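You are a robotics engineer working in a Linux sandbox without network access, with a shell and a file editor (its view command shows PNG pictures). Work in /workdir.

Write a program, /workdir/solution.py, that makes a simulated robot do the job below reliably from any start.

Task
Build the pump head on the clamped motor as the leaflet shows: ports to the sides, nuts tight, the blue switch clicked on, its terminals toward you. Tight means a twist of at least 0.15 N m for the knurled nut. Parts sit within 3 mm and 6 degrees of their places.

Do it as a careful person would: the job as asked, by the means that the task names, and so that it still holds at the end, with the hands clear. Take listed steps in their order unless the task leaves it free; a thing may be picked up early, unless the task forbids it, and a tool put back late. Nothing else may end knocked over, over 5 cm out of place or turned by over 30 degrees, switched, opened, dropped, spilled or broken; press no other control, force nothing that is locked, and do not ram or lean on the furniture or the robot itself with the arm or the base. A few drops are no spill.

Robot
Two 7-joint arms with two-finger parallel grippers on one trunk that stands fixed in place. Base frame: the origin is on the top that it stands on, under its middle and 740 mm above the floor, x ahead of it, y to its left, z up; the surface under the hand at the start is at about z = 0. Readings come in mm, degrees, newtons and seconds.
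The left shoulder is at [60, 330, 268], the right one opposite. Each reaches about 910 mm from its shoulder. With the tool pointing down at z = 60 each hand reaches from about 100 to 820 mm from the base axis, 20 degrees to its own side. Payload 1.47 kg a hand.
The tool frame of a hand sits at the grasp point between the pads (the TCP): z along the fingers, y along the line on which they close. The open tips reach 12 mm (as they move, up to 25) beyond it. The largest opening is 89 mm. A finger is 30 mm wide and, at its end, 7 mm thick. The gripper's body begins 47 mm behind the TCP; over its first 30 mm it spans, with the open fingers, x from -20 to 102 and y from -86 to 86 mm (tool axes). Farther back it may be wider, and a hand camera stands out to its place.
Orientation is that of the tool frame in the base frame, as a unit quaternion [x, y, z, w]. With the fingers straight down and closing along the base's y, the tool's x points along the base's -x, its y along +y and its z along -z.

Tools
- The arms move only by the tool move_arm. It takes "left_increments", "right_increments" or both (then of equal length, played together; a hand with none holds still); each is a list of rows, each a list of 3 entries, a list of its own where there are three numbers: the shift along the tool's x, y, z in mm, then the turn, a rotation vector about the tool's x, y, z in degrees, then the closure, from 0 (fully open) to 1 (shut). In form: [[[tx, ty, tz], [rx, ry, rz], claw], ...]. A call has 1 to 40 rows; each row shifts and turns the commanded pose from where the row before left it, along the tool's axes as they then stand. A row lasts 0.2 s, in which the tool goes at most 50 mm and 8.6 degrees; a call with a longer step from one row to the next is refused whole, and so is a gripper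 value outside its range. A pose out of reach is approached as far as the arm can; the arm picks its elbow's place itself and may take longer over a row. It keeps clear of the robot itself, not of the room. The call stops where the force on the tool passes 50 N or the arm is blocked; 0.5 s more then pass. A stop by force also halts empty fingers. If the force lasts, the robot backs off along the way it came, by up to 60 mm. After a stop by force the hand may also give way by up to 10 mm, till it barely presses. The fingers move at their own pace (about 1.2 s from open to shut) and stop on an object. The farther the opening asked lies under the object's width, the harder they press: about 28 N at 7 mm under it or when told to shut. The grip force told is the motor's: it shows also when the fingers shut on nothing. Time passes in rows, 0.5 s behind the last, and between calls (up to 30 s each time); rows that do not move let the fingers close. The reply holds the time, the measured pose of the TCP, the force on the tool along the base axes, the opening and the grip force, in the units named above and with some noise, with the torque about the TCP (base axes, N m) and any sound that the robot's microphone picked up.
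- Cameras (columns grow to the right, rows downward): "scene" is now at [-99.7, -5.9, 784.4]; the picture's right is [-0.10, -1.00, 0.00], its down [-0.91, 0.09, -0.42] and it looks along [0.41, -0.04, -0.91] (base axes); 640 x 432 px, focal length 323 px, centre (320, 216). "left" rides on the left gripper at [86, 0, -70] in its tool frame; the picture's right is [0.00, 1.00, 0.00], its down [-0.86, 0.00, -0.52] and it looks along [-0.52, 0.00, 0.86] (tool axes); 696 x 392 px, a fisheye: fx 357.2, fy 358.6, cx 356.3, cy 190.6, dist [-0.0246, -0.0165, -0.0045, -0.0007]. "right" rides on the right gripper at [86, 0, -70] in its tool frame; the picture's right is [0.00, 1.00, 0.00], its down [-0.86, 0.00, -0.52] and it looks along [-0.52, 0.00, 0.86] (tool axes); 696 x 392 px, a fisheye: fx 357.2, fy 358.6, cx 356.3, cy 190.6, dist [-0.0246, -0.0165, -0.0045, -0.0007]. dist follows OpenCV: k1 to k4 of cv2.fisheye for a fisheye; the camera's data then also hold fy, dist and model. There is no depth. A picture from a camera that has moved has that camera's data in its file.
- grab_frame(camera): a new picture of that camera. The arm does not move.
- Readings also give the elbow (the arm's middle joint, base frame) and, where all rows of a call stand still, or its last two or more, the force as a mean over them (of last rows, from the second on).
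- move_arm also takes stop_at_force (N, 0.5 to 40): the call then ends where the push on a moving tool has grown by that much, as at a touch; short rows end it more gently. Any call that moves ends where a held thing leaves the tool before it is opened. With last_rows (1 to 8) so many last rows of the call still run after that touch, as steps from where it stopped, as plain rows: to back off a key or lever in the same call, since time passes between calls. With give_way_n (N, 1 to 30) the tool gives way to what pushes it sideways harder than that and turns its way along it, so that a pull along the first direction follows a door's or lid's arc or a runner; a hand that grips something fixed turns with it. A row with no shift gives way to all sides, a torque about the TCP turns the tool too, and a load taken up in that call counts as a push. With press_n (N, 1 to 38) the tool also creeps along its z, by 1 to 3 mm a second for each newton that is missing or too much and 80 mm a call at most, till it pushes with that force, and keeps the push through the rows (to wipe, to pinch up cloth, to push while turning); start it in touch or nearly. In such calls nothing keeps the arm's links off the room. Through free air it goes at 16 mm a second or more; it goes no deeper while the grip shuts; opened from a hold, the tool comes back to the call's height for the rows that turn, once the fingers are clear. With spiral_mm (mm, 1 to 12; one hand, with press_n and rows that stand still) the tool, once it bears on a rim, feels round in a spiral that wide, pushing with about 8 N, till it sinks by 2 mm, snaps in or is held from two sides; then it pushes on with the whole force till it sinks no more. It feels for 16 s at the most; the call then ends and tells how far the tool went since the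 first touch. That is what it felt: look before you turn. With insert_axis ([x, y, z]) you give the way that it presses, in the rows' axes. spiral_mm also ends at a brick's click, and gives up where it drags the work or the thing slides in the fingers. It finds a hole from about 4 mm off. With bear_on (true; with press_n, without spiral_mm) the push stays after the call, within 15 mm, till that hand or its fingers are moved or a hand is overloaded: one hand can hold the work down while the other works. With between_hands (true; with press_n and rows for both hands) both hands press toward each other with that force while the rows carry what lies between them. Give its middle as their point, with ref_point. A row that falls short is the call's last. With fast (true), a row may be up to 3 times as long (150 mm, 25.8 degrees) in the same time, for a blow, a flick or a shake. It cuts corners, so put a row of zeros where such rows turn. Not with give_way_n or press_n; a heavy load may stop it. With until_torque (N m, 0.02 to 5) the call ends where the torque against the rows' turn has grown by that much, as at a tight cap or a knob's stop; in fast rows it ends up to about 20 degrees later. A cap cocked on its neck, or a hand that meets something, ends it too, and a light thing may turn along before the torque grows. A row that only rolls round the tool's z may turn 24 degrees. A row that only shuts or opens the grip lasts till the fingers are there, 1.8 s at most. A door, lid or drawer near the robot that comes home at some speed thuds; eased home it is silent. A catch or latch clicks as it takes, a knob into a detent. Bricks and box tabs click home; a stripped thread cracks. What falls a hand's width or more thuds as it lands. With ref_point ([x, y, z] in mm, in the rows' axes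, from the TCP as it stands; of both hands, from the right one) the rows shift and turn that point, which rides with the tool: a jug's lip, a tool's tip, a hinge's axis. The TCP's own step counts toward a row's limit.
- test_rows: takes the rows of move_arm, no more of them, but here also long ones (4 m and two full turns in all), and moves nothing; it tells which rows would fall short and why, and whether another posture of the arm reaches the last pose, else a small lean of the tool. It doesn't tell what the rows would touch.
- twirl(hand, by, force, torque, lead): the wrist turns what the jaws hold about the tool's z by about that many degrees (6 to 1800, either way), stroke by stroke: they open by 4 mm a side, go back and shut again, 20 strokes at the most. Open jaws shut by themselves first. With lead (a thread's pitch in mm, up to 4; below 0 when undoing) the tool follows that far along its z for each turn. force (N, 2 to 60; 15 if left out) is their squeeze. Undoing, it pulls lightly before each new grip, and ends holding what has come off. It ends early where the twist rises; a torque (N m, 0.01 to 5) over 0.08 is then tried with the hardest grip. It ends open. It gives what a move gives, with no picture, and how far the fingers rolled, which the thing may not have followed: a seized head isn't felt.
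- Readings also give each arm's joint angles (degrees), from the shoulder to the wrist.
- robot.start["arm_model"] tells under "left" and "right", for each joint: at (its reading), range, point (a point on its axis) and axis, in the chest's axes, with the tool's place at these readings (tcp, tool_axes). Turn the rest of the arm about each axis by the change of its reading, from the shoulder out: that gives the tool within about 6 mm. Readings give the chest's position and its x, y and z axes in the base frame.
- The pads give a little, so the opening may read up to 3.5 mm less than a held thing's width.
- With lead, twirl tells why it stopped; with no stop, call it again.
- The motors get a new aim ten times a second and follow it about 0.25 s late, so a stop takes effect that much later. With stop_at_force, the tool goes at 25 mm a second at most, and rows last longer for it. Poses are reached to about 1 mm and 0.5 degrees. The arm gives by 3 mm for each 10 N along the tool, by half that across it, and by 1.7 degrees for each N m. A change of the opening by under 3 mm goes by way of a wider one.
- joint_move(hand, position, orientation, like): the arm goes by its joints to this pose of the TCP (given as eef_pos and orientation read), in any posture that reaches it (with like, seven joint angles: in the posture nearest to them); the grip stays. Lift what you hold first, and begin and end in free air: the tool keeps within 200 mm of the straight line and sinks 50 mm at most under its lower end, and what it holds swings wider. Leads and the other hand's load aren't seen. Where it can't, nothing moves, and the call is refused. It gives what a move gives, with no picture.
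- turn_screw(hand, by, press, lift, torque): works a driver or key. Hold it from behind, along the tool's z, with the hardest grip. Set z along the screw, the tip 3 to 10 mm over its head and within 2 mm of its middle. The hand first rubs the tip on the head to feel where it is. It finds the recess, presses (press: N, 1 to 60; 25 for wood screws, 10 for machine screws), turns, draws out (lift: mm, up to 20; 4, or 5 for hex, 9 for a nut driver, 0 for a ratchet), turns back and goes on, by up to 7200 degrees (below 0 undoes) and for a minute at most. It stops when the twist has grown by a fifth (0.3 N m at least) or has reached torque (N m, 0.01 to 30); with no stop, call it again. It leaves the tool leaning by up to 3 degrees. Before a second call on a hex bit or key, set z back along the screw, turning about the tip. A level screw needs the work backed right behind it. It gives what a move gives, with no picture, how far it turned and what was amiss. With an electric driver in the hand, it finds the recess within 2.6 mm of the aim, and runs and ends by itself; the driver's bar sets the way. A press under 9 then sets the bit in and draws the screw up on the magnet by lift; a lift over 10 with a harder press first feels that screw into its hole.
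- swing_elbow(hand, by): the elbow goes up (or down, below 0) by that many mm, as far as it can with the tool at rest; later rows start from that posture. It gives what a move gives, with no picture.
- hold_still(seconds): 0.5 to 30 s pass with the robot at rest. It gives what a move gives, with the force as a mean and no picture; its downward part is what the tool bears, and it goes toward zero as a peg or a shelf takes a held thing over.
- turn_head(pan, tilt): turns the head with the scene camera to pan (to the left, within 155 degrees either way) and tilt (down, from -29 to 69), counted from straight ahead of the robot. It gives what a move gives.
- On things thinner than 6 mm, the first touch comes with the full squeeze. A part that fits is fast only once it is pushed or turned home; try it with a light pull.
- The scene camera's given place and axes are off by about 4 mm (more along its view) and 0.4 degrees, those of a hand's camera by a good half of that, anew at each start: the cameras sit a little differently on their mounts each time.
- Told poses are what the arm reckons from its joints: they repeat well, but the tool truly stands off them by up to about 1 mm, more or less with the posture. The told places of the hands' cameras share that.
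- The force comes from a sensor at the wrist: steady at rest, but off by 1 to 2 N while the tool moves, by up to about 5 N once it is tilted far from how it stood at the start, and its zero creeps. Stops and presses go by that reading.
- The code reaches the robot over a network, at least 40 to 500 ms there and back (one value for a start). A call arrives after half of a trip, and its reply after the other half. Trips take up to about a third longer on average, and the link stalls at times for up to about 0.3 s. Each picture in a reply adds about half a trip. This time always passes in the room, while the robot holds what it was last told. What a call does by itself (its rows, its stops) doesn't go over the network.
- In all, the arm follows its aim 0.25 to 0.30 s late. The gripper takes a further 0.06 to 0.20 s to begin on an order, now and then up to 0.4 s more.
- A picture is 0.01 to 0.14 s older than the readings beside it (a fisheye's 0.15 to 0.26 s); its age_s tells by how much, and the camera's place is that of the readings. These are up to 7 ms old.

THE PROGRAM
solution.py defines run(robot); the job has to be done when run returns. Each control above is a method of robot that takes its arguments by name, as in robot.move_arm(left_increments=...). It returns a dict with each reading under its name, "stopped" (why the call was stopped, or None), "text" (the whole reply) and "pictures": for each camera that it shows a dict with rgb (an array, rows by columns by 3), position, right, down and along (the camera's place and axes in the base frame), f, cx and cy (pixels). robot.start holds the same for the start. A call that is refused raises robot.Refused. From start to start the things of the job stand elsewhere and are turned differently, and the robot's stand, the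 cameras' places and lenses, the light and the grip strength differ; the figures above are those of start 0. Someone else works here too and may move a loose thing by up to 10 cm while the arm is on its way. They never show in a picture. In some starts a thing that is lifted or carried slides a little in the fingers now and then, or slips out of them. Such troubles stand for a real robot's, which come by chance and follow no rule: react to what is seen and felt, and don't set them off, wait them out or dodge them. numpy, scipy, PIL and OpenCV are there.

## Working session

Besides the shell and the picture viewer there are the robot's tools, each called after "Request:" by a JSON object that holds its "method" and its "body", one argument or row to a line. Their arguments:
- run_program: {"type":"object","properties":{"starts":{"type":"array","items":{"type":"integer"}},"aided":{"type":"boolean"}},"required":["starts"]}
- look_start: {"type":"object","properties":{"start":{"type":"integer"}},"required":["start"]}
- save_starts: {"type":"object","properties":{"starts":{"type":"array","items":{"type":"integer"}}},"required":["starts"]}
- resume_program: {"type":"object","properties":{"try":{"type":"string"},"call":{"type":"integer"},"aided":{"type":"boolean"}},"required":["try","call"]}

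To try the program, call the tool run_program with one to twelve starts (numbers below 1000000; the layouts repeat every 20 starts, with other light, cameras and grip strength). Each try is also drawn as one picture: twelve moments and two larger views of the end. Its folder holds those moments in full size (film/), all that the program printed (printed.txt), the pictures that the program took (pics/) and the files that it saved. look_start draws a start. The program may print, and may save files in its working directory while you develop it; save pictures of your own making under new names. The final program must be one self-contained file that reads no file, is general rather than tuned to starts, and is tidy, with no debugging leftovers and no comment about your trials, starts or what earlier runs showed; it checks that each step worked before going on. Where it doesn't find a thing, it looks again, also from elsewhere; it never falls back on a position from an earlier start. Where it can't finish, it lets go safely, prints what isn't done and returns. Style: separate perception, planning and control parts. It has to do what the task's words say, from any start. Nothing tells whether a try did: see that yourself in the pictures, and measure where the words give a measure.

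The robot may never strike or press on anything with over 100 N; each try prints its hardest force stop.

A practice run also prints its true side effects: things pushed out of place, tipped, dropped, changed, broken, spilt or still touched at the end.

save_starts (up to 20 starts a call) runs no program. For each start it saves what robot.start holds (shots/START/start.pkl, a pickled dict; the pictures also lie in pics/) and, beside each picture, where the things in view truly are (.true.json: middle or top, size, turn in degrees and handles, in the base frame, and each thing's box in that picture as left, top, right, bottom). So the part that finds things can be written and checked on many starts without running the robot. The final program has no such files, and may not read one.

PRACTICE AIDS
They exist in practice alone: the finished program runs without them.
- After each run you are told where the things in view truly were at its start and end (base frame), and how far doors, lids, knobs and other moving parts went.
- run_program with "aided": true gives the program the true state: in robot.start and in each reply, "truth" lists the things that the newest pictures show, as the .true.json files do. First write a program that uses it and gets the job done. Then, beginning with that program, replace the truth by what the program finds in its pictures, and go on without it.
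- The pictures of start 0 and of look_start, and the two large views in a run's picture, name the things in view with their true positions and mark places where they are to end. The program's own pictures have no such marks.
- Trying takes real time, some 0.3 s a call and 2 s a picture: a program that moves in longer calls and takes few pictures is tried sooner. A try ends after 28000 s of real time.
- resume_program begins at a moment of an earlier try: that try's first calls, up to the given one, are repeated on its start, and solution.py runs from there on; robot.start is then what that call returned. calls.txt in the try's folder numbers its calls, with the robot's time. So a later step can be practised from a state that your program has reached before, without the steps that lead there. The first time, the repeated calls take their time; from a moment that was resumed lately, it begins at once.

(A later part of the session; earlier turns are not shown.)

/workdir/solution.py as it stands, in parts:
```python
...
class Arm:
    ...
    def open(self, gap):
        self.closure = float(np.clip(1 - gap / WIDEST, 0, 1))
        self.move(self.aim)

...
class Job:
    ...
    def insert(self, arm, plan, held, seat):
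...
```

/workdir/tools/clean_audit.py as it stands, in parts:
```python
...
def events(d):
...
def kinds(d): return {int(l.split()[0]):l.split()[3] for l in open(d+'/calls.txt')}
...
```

Request:
{"method": "run_program", "body": {
  "starts": [340,341,342,343,344,345,346,347,348,349],
  "aided": false
}}

```text
start 340: the program ran to its end; ended at 1610 s after 645 calls; force stops 0; side effects: none; picture: runs/036_start340/film.png
truly, at the start (base frame, mm): cam bearing middle [101.0, -18.0, 6.0], turned 143.0 degrees; drive housing middle [204.0, 135.0, 12.0], turned -158.0 degrees; pump diaphragm middle [173.0, 268.0, 6.0], turned -128.0 degrees; valve plate middle [310.0, 276.0, 6.0], turned 47.0 degrees; check valve middle [302.0, -425.0, 9.0], turned 67.0 degrees; check valve middle [225.0, -105.0, 9.0], turned 86.0 degrees; check valve middle [317.0, -191.0, 9.0], turned -58.0 degrees; head cover middle [200.0, -203.0, 12.0], turned -49.0 degrees; knurled nut middle [397.0, -333.0, 11.0], turned -174.0 degrees; knurled nut middle [237.0, -356.0, 11.0], turned -78.0 degrees; knurled nut middle [428.0, -249.0, 11.0], turned -178.0 degrees; pressure switch middle [332.0, 74.0, 13.0], turned 25.0 degrees; leaflet middle [512.0, 3.0, 133.0], turned -98.0 degrees; check valves carton middle [600.0, -500.0, 30.0], turned -94.0 degrees
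truly, at the end (base frame, mm): drive housing middle [197.0, -7.0, 116.0], turned 150.0 degrees; pump diaphragm middle [207.0, 1.0, 125.0], turned -90.0 degrees; valve plate middle [197.0, 7.0, 137.0], turned 30.0 degrees; head cover middle [207.0, 0.0, 155.0], turned -90.0 degrees; knurled nut middle [182.0, 30.0, 171.0], turned -134.0 degrees; knurled nut middle [183.0, -30.0, 171.0], turned 49.0 degrees; knurled nut middle [235.0, 0.0, 171.0], turned -132.0 degrees; pressure switch middle [195.0, 0.0, 174.0], turned -90.0 degrees; diaphragms carton middle [590.0, 480.0, 40.0], turned -87.0 degrees; check valves carton middle [600.0, -500.0, 30.0], turned -94.0 degrees
The pump head is built.

start 341: the program ran to its end; ended at 1574 s after 635 calls; force stops 0; side effects: none; picture: runs/036_start341/film.png
truly, at the start (base frame, mm): cam bearing middle [197.0, 170.0, 6.0], turned -38.0 degrees; drive housing middle [217.0, 290.0, 12.0], turned -9.0 degrees; pump diaphragm middle [406.0, 257.0, 6.0], turned 77.0 degrees; valve plate middle [268.0, 401.0, 6.0], turned 125.0 degrees; check valve middle [440.0, 80.0, 9.0], turned 68.0 degrees; check valve middle [121.0, -82.0, 9.0], turned -45.0 degrees; check valve middle [445.0, 6.0, 9.0], turned 16.0 degrees; head cover middle [167.0, 52.0, 12.0], turned -103.0 degrees; knurled nut middle [316.0, -179.0, 11.0], turned -24.0 degrees; knurled nut middle [75.0, -207.0, 11.0], turned -94.0 degrees; knurled nut middle [271.0, -66.0, 11.0], turned 89.0 degrees; pressure switch middle [243.0, -208.0, 13.0], turned 12.0 degrees; leaflet middle [583.0, 147.0, 133.0], turned -92.0 degrees; diaphragms carton middle [690.0, 630.0, 40.0], turned -87.0 degrees
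truly, at the end (base frame, mm): drive housing middle [297.0, 157.0, 116.0], turned 30.0 degrees; pump diaphragm middle [297.0, 157.0, 125.0], turned 30.0 degrees; valve plate middle [296.0, 157.0, 137.0], turned 30.0 degrees; head cover middle [308.0, 150.0, 155.0], turned -90.0 degrees; knurled nut middle [282.0, 180.0, 171.0], turned -27.0 degrees; knurled nut middle [282.0, 120.0, 171.0], turned 176.0 degrees; knurled nut middle [335.0, 150.0, 171.0], turned 90.0 degrees; pressure switch middle [295.0, 150.0, 174.0], turned -90.0 degrees; leaflet middle [583.0, 147.0, 133.0], turned -92.0 degrees
The pump head is built.

start 342: the program ran to its end; ended at 1603 s after 592 calls; force stops 0; side effects: none; picture: runs/036_start342/film.png
truly, at the start (base frame, mm): cam bearing middle [203.0, 125.0, 6.0], turned -92.0 degrees; drive housing middle [279.0, 321.0, 12.0], turned -76.0 degrees; pump diaphragm middle [155.0, 470.0, 6.0], turned -122.0 degrees; valve plate middle [388.0, 314.0, 6.0], turned -5.0 degrees; check valve middle [402.0, -258.0, 9.0], turned 73.0 degrees; check valve middle [420.0, 119.0, 9.0], turned -144.0 degrees; check valve middle [401.0, -150.0, 9.0], turned -1.0 degrees; head cover middle [200.0, -9.0, 12.0], turned 102.0 degrees; knurled nut middle [149.0, -141.0, 11.0], turned 139.0 degrees; knurled nut middle [323.0, -173.0, 11.0], turned -39.0 degrees; knurled nut middle [414.0, -198.0, 11.0], turned 49.0 degrees; pressure switch middle [353.0, 46.0, 13.0], turned -67.0 degrees; leaflet middle [600.0, 114.0, 133.0], turned -104.0 degrees
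truly, at the end (base frame, mm): drive housing middle [308.0, 150.0, 116.0], turned -90.0 degrees; pump diaphragm middle [308.0, 150.0, 125.0], turned -90.0 degrees; valve plate middle [308.0, 150.0, 137.0], turned -90.0 degrees; head cover middle [308.0, 150.0, 155.0], turned -90.0 degrees; knurled nut middle [282.0, 180.0, 171.0], turned 150.0 degrees; knurled nut middle [335.0, 150.0, 171.0], turned -39.0 degrees; knurled nut middle [282.0, 120.0, 171.0], turned 33.0 degrees; pressure switch middle [296.0, 150.0, 174.0], turned -90.0 degrees
The pump head is built.

start 343: the program ran to its end; ended at 1579 s after 602 calls; force stops 0; side effects: none; picture: runs/036_start343/film.png
truly, at the start (base frame, mm): cam bearing middle [185.0, 308.0, 6.0], turned -179.0 degrees; drive housing middle [274.0, 82.0, 12.0], turned -99.0 degrees; pump diaphragm middle [408.0, 46.0, 6.0], turned -135.0 degrees; valve plate middle [368.0, 230.0, 6.0], turned -165.0 degrees; check valve middle [418.0, -141.0, 9.0], turned -48.0 degrees; check valve middle [491.0, -254.0, 9.0], turned 170.0 degrees; check valve middle [538.0, -364.0, 9.0], turned -135.0 degrees; head cover middle [228.0, -215.0, 12.0], turned -41.0 degrees; knurled nut middle [190.0, -382.0, 11.0], turned -61.0 degrees; knurled nut middle [200.0, -53.0, 11.0], turned 131.0 degrees; knurled nut middle [358.0, -208.0, 11.0], turned 15.0 degrees; pressure switch middle [389.0, -534.0, 13.0], turned 9.0 degrees; leaflet middle [595.0, 51.0, 133.0], turned -87.0 degrees
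truly, at the end (base frame, mm): drive housing middle [308.0, -50.0, 116.0], turned -90.0 degrees; pump diaphragm middle [308.0, -50.0, 125.0], turned -90.0 degrees; valve plate middle [296.0, -57.0, 137.0], turned 150.0 degrees; head cover middle [308.0, -50.0, 155.0], turned -90.0 degrees; knurled nut middle [283.0, -80.0, 171.0], turned 42.0 degrees; knurled nut middle [335.0, -50.0, 171.0], turned 74.0 degrees; knurled nut middle [283.0, -20.0, 171.0], turned 14.0 degrees; pressure switch middle [296.0, -50.0, 174.0], turned -90.0 degrees
The pump head is built.

start 344: the program ran to its end; ended at 1687 s after 695 calls; force stops 0; side effects: none; picture: runs/036_start344/film.png
truly, at the start (base frame, mm): cam bearing middle [401.0, 66.0, 6.0], turned -123.0 degrees; drive housing middle [299.0, 303.0, 12.0], turned 141.0 degrees; pump diaphragm middle [49.0, 213.0, 6.0], turned 121.0 degrees; valve plate middle [302.0, 523.0, 6.0], turned -125.0 degrees; check valve middle [412.0, 11.0, 9.0], turned -38.0 degrees; check valve middle [370.0, -243.0, 9.0], turned -17.0 degrees; check valve middle [402.0, -185.0, 9.0], turned 104.0 degrees; head cover middle [294.0, -151.0, 12.0], turned -35.0 degrees; knurled nut middle [33.0, -130.0, 11.0], turned -179.0 degrees; knurled nut middle [53.0, -87.0, 11.0], turned -143.0 degrees; knurled nut middle [277.0, 55.0, 11.0], turned 72.0 degrees; pressure switch middle [125.0, -123.0, 13.0], turned -107.0 degrees; leaflet middle [563.0, 161.0, 133.0], turned -84.0 degrees
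truly, at the end (base frame, mm): drive housing middle [246.0, 144.0, 116.0], turned 150.0 degrees; pump diaphragm middle [246.0, 144.0, 125.0], turned 150.0 degrees; valve plate middle [246.0, 144.0, 137.0], turned 150.0 degrees; head cover middle [257.0, 151.0, 155.0], turned -90.0 degrees; knurled nut middle [232.0, 120.0, 171.0], turned 112.0 degrees; knurled nut middle [232.0, 180.0, 171.0], turned -85.0 degrees; knurled nut middle [285.0, 150.0, 171.0], turned -141.0 degrees; pressure switch middle [245.0, 151.0, 174.0], turned -90.0 degrees; leaflet middle [563.0, 161.0, 133.0], turned -84.0 degrees; check valves carton middle [650.0, -350.0, 30.0], turned -94.0 degrees
The pump head is built.

start 345: the program ran to its end; ended at 1646 s after 693 calls; force stops 0; side effects: none; picture: runs/036_start345/film.png
truly, at the start (base frame, mm): cam bearing middle [319.0, -155.0, 6.0], turned 66.0 degrees; drive housing middle [211.0, 63.0, 12.0], turned -48.0 degrees; pump diaphragm middle [367.0, 222.0, 6.0], turned 142.0 degrees; valve plate middle [509.0, 217.0, 6.0], turned 136.0 degrees; check valve middle [303.0, 78.0, 9.0], turned -85.0 degrees; check valve middle [184.0, -312.0, 9.0], turned -82.0 degrees; check valve middle [287.0, -202.0, 9.0], turned 28.0 degrees; head cover middle [398.0, -453.0, 12.0], turned -80.0 degrees; knurled nut middle [113.0, -95.0, 11.0], turned -157.0 degrees; knurled nut middle [197.0, -184.0, 11.0], turned 110.0 degrees; knurled nut middle [470.0, -282.0, 11.0], turned -58.0 degrees; pressure switch middle [265.0, -508.0, 13.0], turned -57.0 degrees; leaflet middle [623.0, -102.0, 133.0], turned -94.0 degrees
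truly, at the end (base frame, mm): drive housing middle [308.0, -50.0, 116.0], turned -90.0 degrees; pump diaphragm middle [296.0, -57.0, 125.0], turned 150.0 degrees; valve plate middle [297.0, -56.0, 137.0], turned 150.0 degrees; head cover middle [308.0, -50.0, 155.0], turned -90.0 degrees; knurled nut middle [283.0, -20.0, 171.0], turned 159.0 degrees; knurled nut middle [335.0, -50.0, 171.0], turned 113.0 degrees; knurled nut middle [283.0, -80.0, 171.0], turned -45.0 degrees; pressure switch middle [296.0, -50.0, 174.0], turned -90.0 degrees
The pump head is built.

start 346: the program ran to its end; ended at 1516 s after 610 calls; force stops 0; side effects: none; picture: runs/036_start346/film.png
truly, at the start (base frame, mm): cam bearing middle [165.0, 11.0, 6.0], turned 177.0 degrees; drive housing middle [232.0, 321.0, 12.0], turned 45.0 degrees; pump diaphragm middle [394.0, 187.0, 6.0], turned 129.0 degrees; valve plate middle [409.0, 362.0, 6.0], turned -66.0 degrees; check valve middle [242.0, -105.0, 9.0], turned -137.0 degrees; check valve middle [299.0, 166.0, 9.0], turned 84.0 degrees; check valve middle [315.0, -53.0, 9.0], turned 6.0 degrees; head cover middle [501.0, -156.0, 12.0], turned -6.0 degrees; knurled nut middle [254.0, -228.0, 11.0], turned -6.0 degrees; knurled nut middle [366.0, -73.0, 11.0], turned -87.0 degrees; knurled nut middle [281.0, -144.0, 11.0], turned -54.0 degrees; pressure switch middle [108.0, -122.0, 13.0], turned 156.0 degrees; leaflet middle [591.0, 130.0, 133.0], turned -93.0 degrees
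truly, at the end (base frame, mm): drive housing middle [308.0, 50.0, 116.0], turned -90.0 degrees; pump diaphragm middle [296.0, 44.0, 125.0], turned 149.0 degrees; valve plate middle [308.0, 50.0, 137.0], turned -90.0 degrees; head cover middle [307.0, 51.0, 155.0], turned -90.0 degrees; knurled nut middle [282.0, 20.0, 171.0], turned -8.0 degrees; knurled nut middle [335.0, 50.0, 171.0], turned -44.0 degrees; knurled nut middle [282.0, 80.0, 171.0], turned -71.0 degrees; pressure switch middle [295.0, 51.0, 174.0], turned -89.0 degrees
The pump head is built.

start 347: the program ran to its end; ended at 1403 s after 580 calls; force stops 0; side effects: none; picture: runs/036_start347/film.png
truly, at the start (base frame, mm): cam bearing middle [407.0, 68.0, 6.0], turned -111.0 degrees; drive housing middle [170.0, 174.0, 12.0], turned 40.0 degrees; pump diaphragm middle [152.0, 61.0, 6.0], turned 158.0 degrees; valve plate middle [349.0, 187.0, 6.0], turned -63.0 degrees; check valve middle [256.0, -153.0, 9.0], turned -28.0 degrees; check valve middle [337.0, -243.0, 9.0], turned 0.0 degrees; check valve middle [376.0, -386.0, 9.0], turned 165.0 degrees; head cover middle [261.0, -246.0, 12.0], turned -113.0 degrees; knurled nut middle [374.0, -149.0, 11.0], turned 9.0 degrees; knurled nut middle [430.0, -389.0, 11.0], turned 28.0 degrees; knurled nut middle [160.0, -151.0, 11.0], turned -45.0 degrees; pressure switch middle [210.0, -522.0, 13.0], turned 88.0 degrees; leaflet middle [592.0, 71.0, 133.0], turned -104.0 degrees
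truly, at the end (base frame, mm): drive housing middle [297.0, -43.0, 116.0], turned 30.0 degrees; pump diaphragm middle [296.0, -56.0, 125.0], turned 149.0 degrees; valve plate middle [308.0, -49.0, 137.0], turned -90.0 degrees; head cover middle [308.0, -50.0, 155.0], turned -90.0 degrees; knurled nut middle [335.0, -50.0, 171.0], turned 54.0 degrees; knurled nut middle [283.0, -80.0, 171.0], turned 60.0 degrees; knurled nut middle [283.0, -20.0, 171.0], turned -57.0 degrees; pressure switch middle [296.0, -50.0, 174.0], turned -90.0 degrees
The pump head is built.

start 348: the program ran to its end; ended at 1886 s after 699 calls; force stops 0; side effects: none; picture: runs/036_start348/film.png
truly, at the start (base frame, mm): cam bearing middle [300.0, 28.0, 6.0], turned 70.0 degrees; drive housing middle [254.0, 301.0, 12.0], turned -67.0 degrees; pump diaphragm middle [247.0, 429.0, 6.0], turned -31.0 degrees; valve plate middle [67.0, 153.0, 6.0], turned -112.0 degrees; check valve middle [91.0, -123.0, 9.0], turned -2.0 degrees; check valve middle [348.0, 102.0, 9.0], turned -32.0 degrees; check valve middle [281.0, -134.0, 9.0], turned 42.0 degrees; head cover middle [118.0, 13.0, 12.0], turned 66.0 degrees; knurled nut middle [197.0, -38.0, 11.0], turned 163.0 degrees; knurled nut middle [216.0, -198.0, 11.0], turned 84.0 degrees; knurled nut middle [328.0, -97.0, 11.0], turned 154.0 degrees; pressure switch middle [422.0, -153.0, 13.0], turned 66.0 degrees; leaflet middle [561.0, 217.0, 133.0], turned -89.0 degrees
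truly, at the end (base frame, mm): drive housing middle [257.0, 149.0, 116.0], turned -90.0 degrees; pump diaphragm middle [257.0, 150.0, 125.0], turned -90.0 degrees; valve plate middle [257.0, 150.0, 137.0], turned -90.0 degrees; head cover middle [257.0, 150.0, 155.0], turned -90.0 degrees; knurled nut middle [285.0, 150.0, 171.0], turned -177.0 degrees; knurled nut middle [232.0, 120.0, 171.0], turned 12.0 degrees; knurled nut middle [232.0, 180.0, 171.0], turned 159.0 degrees; pressure switch middle [245.0, 150.0, 174.0], turned -90.0 degrees; leaflet middle [561.0, 217.0, 133.0], turned -89.0 degrees; check valves carton middle [650.0, -350.0, 30.0], turned -94.0 degrees
The pump head is built.

start 349: the program ran to its end; ended at 1651 s after 695 calls; force stops 0; side effects: none; picture: runs/036_start349/film.png
truly, at the start (base frame, mm): cam bearing middle [462.0, 162.0, 6.0], turned -123.0 degrees; drive housing middle [445.0, 5.0, 12.0], turned -53.0 degrees; pump diaphragm middle [205.0, 129.0, 6.0], turned -178.0 degrees; valve plate middle [265.0, 309.0, 6.0], turned -40.0 degrees; check valve middle [38.0, -227.0, 9.0], turned -77.0 degrees; check valve middle [407.0, -308.0, 9.0], turned 56.0 degrees; check valve middle [189.0, -434.0, 9.0], turned 179.0 degrees; head cover middle [98.0, -141.0, 12.0], turned 25.0 degrees; knurled nut middle [364.0, -282.0, 11.0], turned -35.0 degrees; knurled nut middle [386.0, -174.0, 11.0], turned -32.0 degrees; knurled nut middle [208.0, -293.0, 11.0], turned -40.0 degrees; pressure switch middle [311.0, -199.0, 13.0], turned -105.0 degrees; leaflet middle [611.0, 28.0, 133.0], turned -89.0 degrees
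truly, at the end (base frame, mm): drive housing middle [308.0, -51.0, 116.0], turned -90.0 degrees; pump diaphragm middle [295.0, -57.0, 125.0], turned 150.0 degrees; valve plate middle [308.0, -51.0, 137.0], turned -90.0 degrees; head cover middle [308.0, -51.0, 155.0], turned -90.0 degrees; knurled nut middle [282.0, -20.0, 171.0], turned -23.0 degrees; knurled nut middle [335.0, -50.0, 171.0], turned -17.0 degrees; knurled nut middle [282.0, -80.0, 171.0], turned -108.0 degrees; pressure switch middle [296.0, -51.0, 174.0], turned -90.0 degrees
The pump head is built.
```

```bash
cd /workdir; cmp solution.py tmp/solution_035.py && cmp solution.py runs/036_start349/solution.py && echo unchanged
python3 - <<'E'
import sys,glob,os,numpy as np
sys.dont_write_bytecode=True
sys.path.insert(0,'tools')
from clean_audit import events,kinds
from PIL import Image,ImageDraw
ds=sorted(glob.glob('runs/035_*')+glob.glob('runs/036_*')); W=Image.new('RGB',(1500,900))
for n,d in enumerate(ds):
    ev=events(d); K=kinds(d); mis=[]
    for i,e in enumerate(ev):
        for k,c in enumerate(e['calls']):
            if K[c[2]]=='hold_still':
                nxt=[K.get(c[2]+j,'-')[0] for j in range(1,9)]
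                mis.append(f"{c[2]}:{'after look' if k==0 else 'moving'} from {ev[i-1]['tcp'].round().astype(int).tolist()} then {''.join(nxt)}")
    print(d[-3:],mis)
    m=ev[-1]['tcp'][:2]
    near=lambda e:np.linalg.norm(e['tcp'][:2]-m)<75 and e['tcp'][2]>140
    after=[ev[i] for i in range(2,len(ev)) if near(ev[i]) and near(ev[i-1]) and ev[i-2]['tcp'][2]<60]
    first_nut=next(i for i,e in enumerate(after) if any(K[c[2]]=='twirl' for c in e['calls']))
    for r,e in enumerate((after[0],after[first_nut-2],ev[-1])):
        im=Image.open(e['f']).crop((256,90,456,290)).resize((150,150),Image.LANCZOS); ImageDraw.Draw(im).text((2,2),d[-3:],fill='red'); W.paste(im,(150*(n%10),450*(n//10)+150*r))
W.save('tmp/m.png')
E
```

```text
unchanged
330 ['152:moving from [306, 11, 26] then mmjtmmmm']Traceback (most recent call last):
  File "<stdin>", line 20, in <module>
    raise UnidentifiedImageError(msg)
PIL.UnidentifiedImageError: cannot identify image file 'runs/035_start330/pics/164_right.json'
```

View /workdir/tmp/m.png

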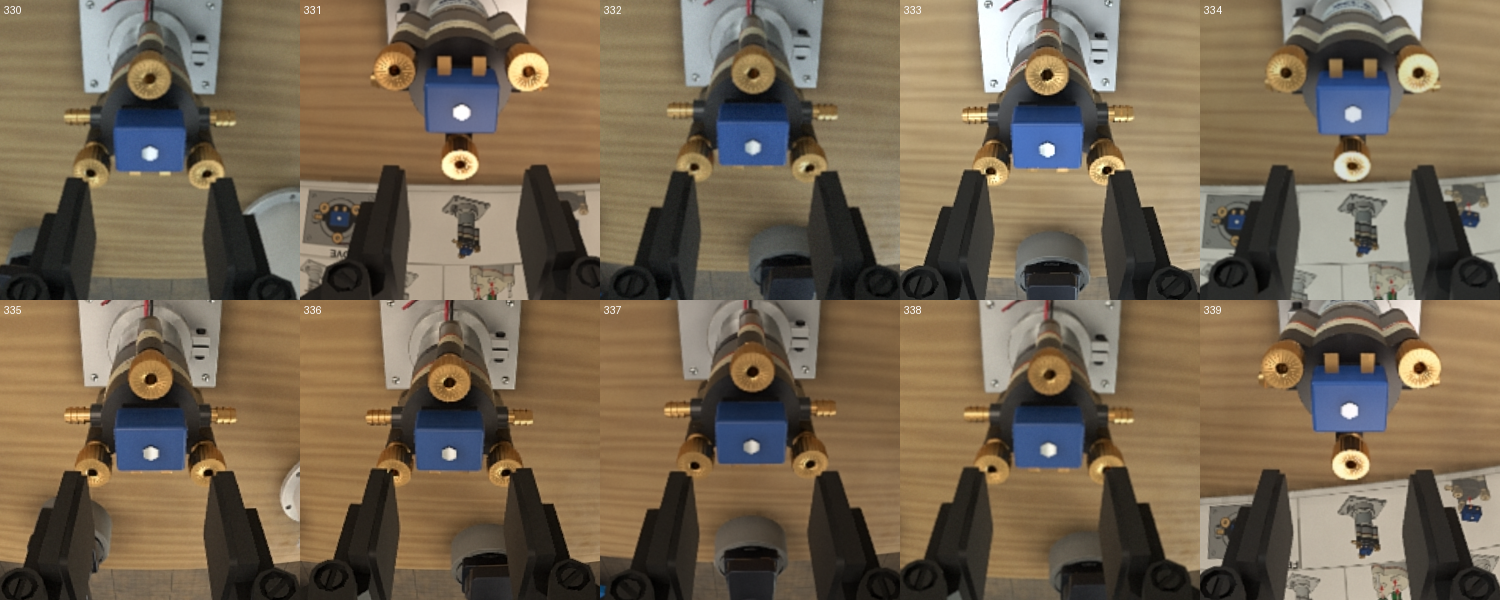

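```bash
cd /workdir; python3 - <<'E'
import sys,glob,os,numpy as np
sys.dont_write_bytecode=True
sys.path.insert(0,'tools')
from clean_audit import events,kinds
from PIL import Image,ImageDraw
ds=sorted(glob.glob('runs/035_*')+glob.glob('runs/036_*')); W=Image.new('RGB',(1500,900))
for n,d in enumerate(ds):
    ev=events(d); K=kinds(d); mis=[]
    for i,e in enumerate(ev):
        for k,c in enumerate(e['calls']):
            if K[c[2]]=='hold_still':
                nxt=[K.get(c[2]+j,'-')[0] for j in range(1,9)]
                mis.append(f"{c[2]}:{'after look' if k==0 else 'moving'} from {ev[i-1]['tcp'].round().astype(int).tolist()} then {''.join(nxt)}")
    print(d[-3:],mis)
    m=ev[-1]['tcp'][:2]
    near=lambda e:np.linalg.norm(e['tcp'][:2]-m)<75 and e['tcp'][2]>140
    after=[ev[i] for i in range(2,len(ev)) if near(ev[i]) and near(ev[i-1]) and ev[i-2]['tcp'][2]<60]
    first_nut=next(i for i,e in enumerate(after) if any(K[c[2]]=='twirl' for c in e['calls']))
    for r,e in enumerate((after[0],after[first_nut-2],ev[-1])):
        im=Image.open(e['f'][:-4]+'png').crop((256,90,456,290)).resize((150,150),Image.LANCZOS); ImageDraw.Draw(im).text((2,2),d[-3:],fill='red'); W.paste(im,(150*(n%10),450*(n//10)+150*r))
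W.save('tmp/m2.png')
E
```

```text
330 ['152:moving from [306, 11, 26] then mmjtmmmm']
331 []
332 ['262:after look from [421, 251, 86] then mmjttmmm', '361:moving from [200, -325, 30] then mmjtmmmm', '395:moving from [381, -354, 25] then mmjtmmmm', '493:moving from [295, -169, 35] then mmjtmmmm']
333 []
334 ['133:moving from [389, 281, 27] then mmjtmmmm']
335 []
336 []
337 ['339:moving from [315, -416, 22] then mmjtmmmm']
338 ['297:after look from [360, -349, 100] then mmjttmmm']
339 ['136:after look from [189, 121, 91] then mmjttmmm', '358:moving from [327, -111, 23] then mmjtmmmm']
340 []
341 ['231:moving from [281, 403, 21] then mmjtmmmm']
342 []
343 []
344 ['281:moving from [399, -189, 36] then mmjtmmmm', '459:moving from [32, -130, 35] then mmjtmmmm']
345 ['136:moving from [322, -162, 27] then mmjtmmmm', '181:moving from [416, -192, 27] then mmjtmmmm', '417:moving from [398, -452, 22] then mmjtmmmm']
346 ['142:after look from [164, 2, 92] then mmjttmmm']
347 []
348 ['494:moving from [216, -199, 36] then mmjtmmmm', '528:moving from [214, -72, 24] then mmmmmmgm']
349 ['345:moving from [307, -473, 34] then mmjtmmmm']
```

View /workdir/tmp/m2.png

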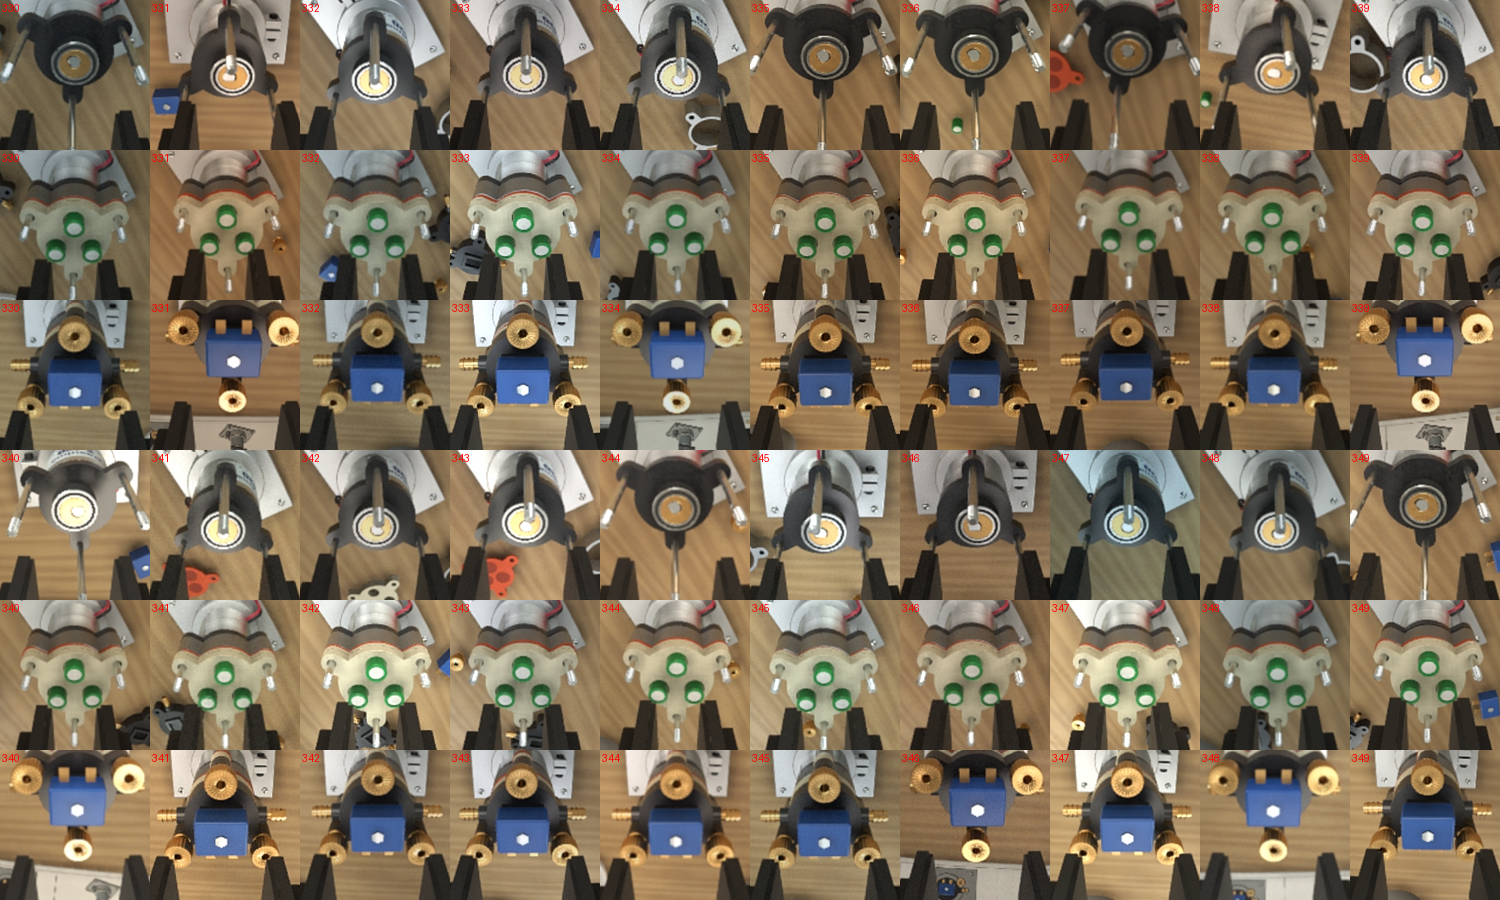

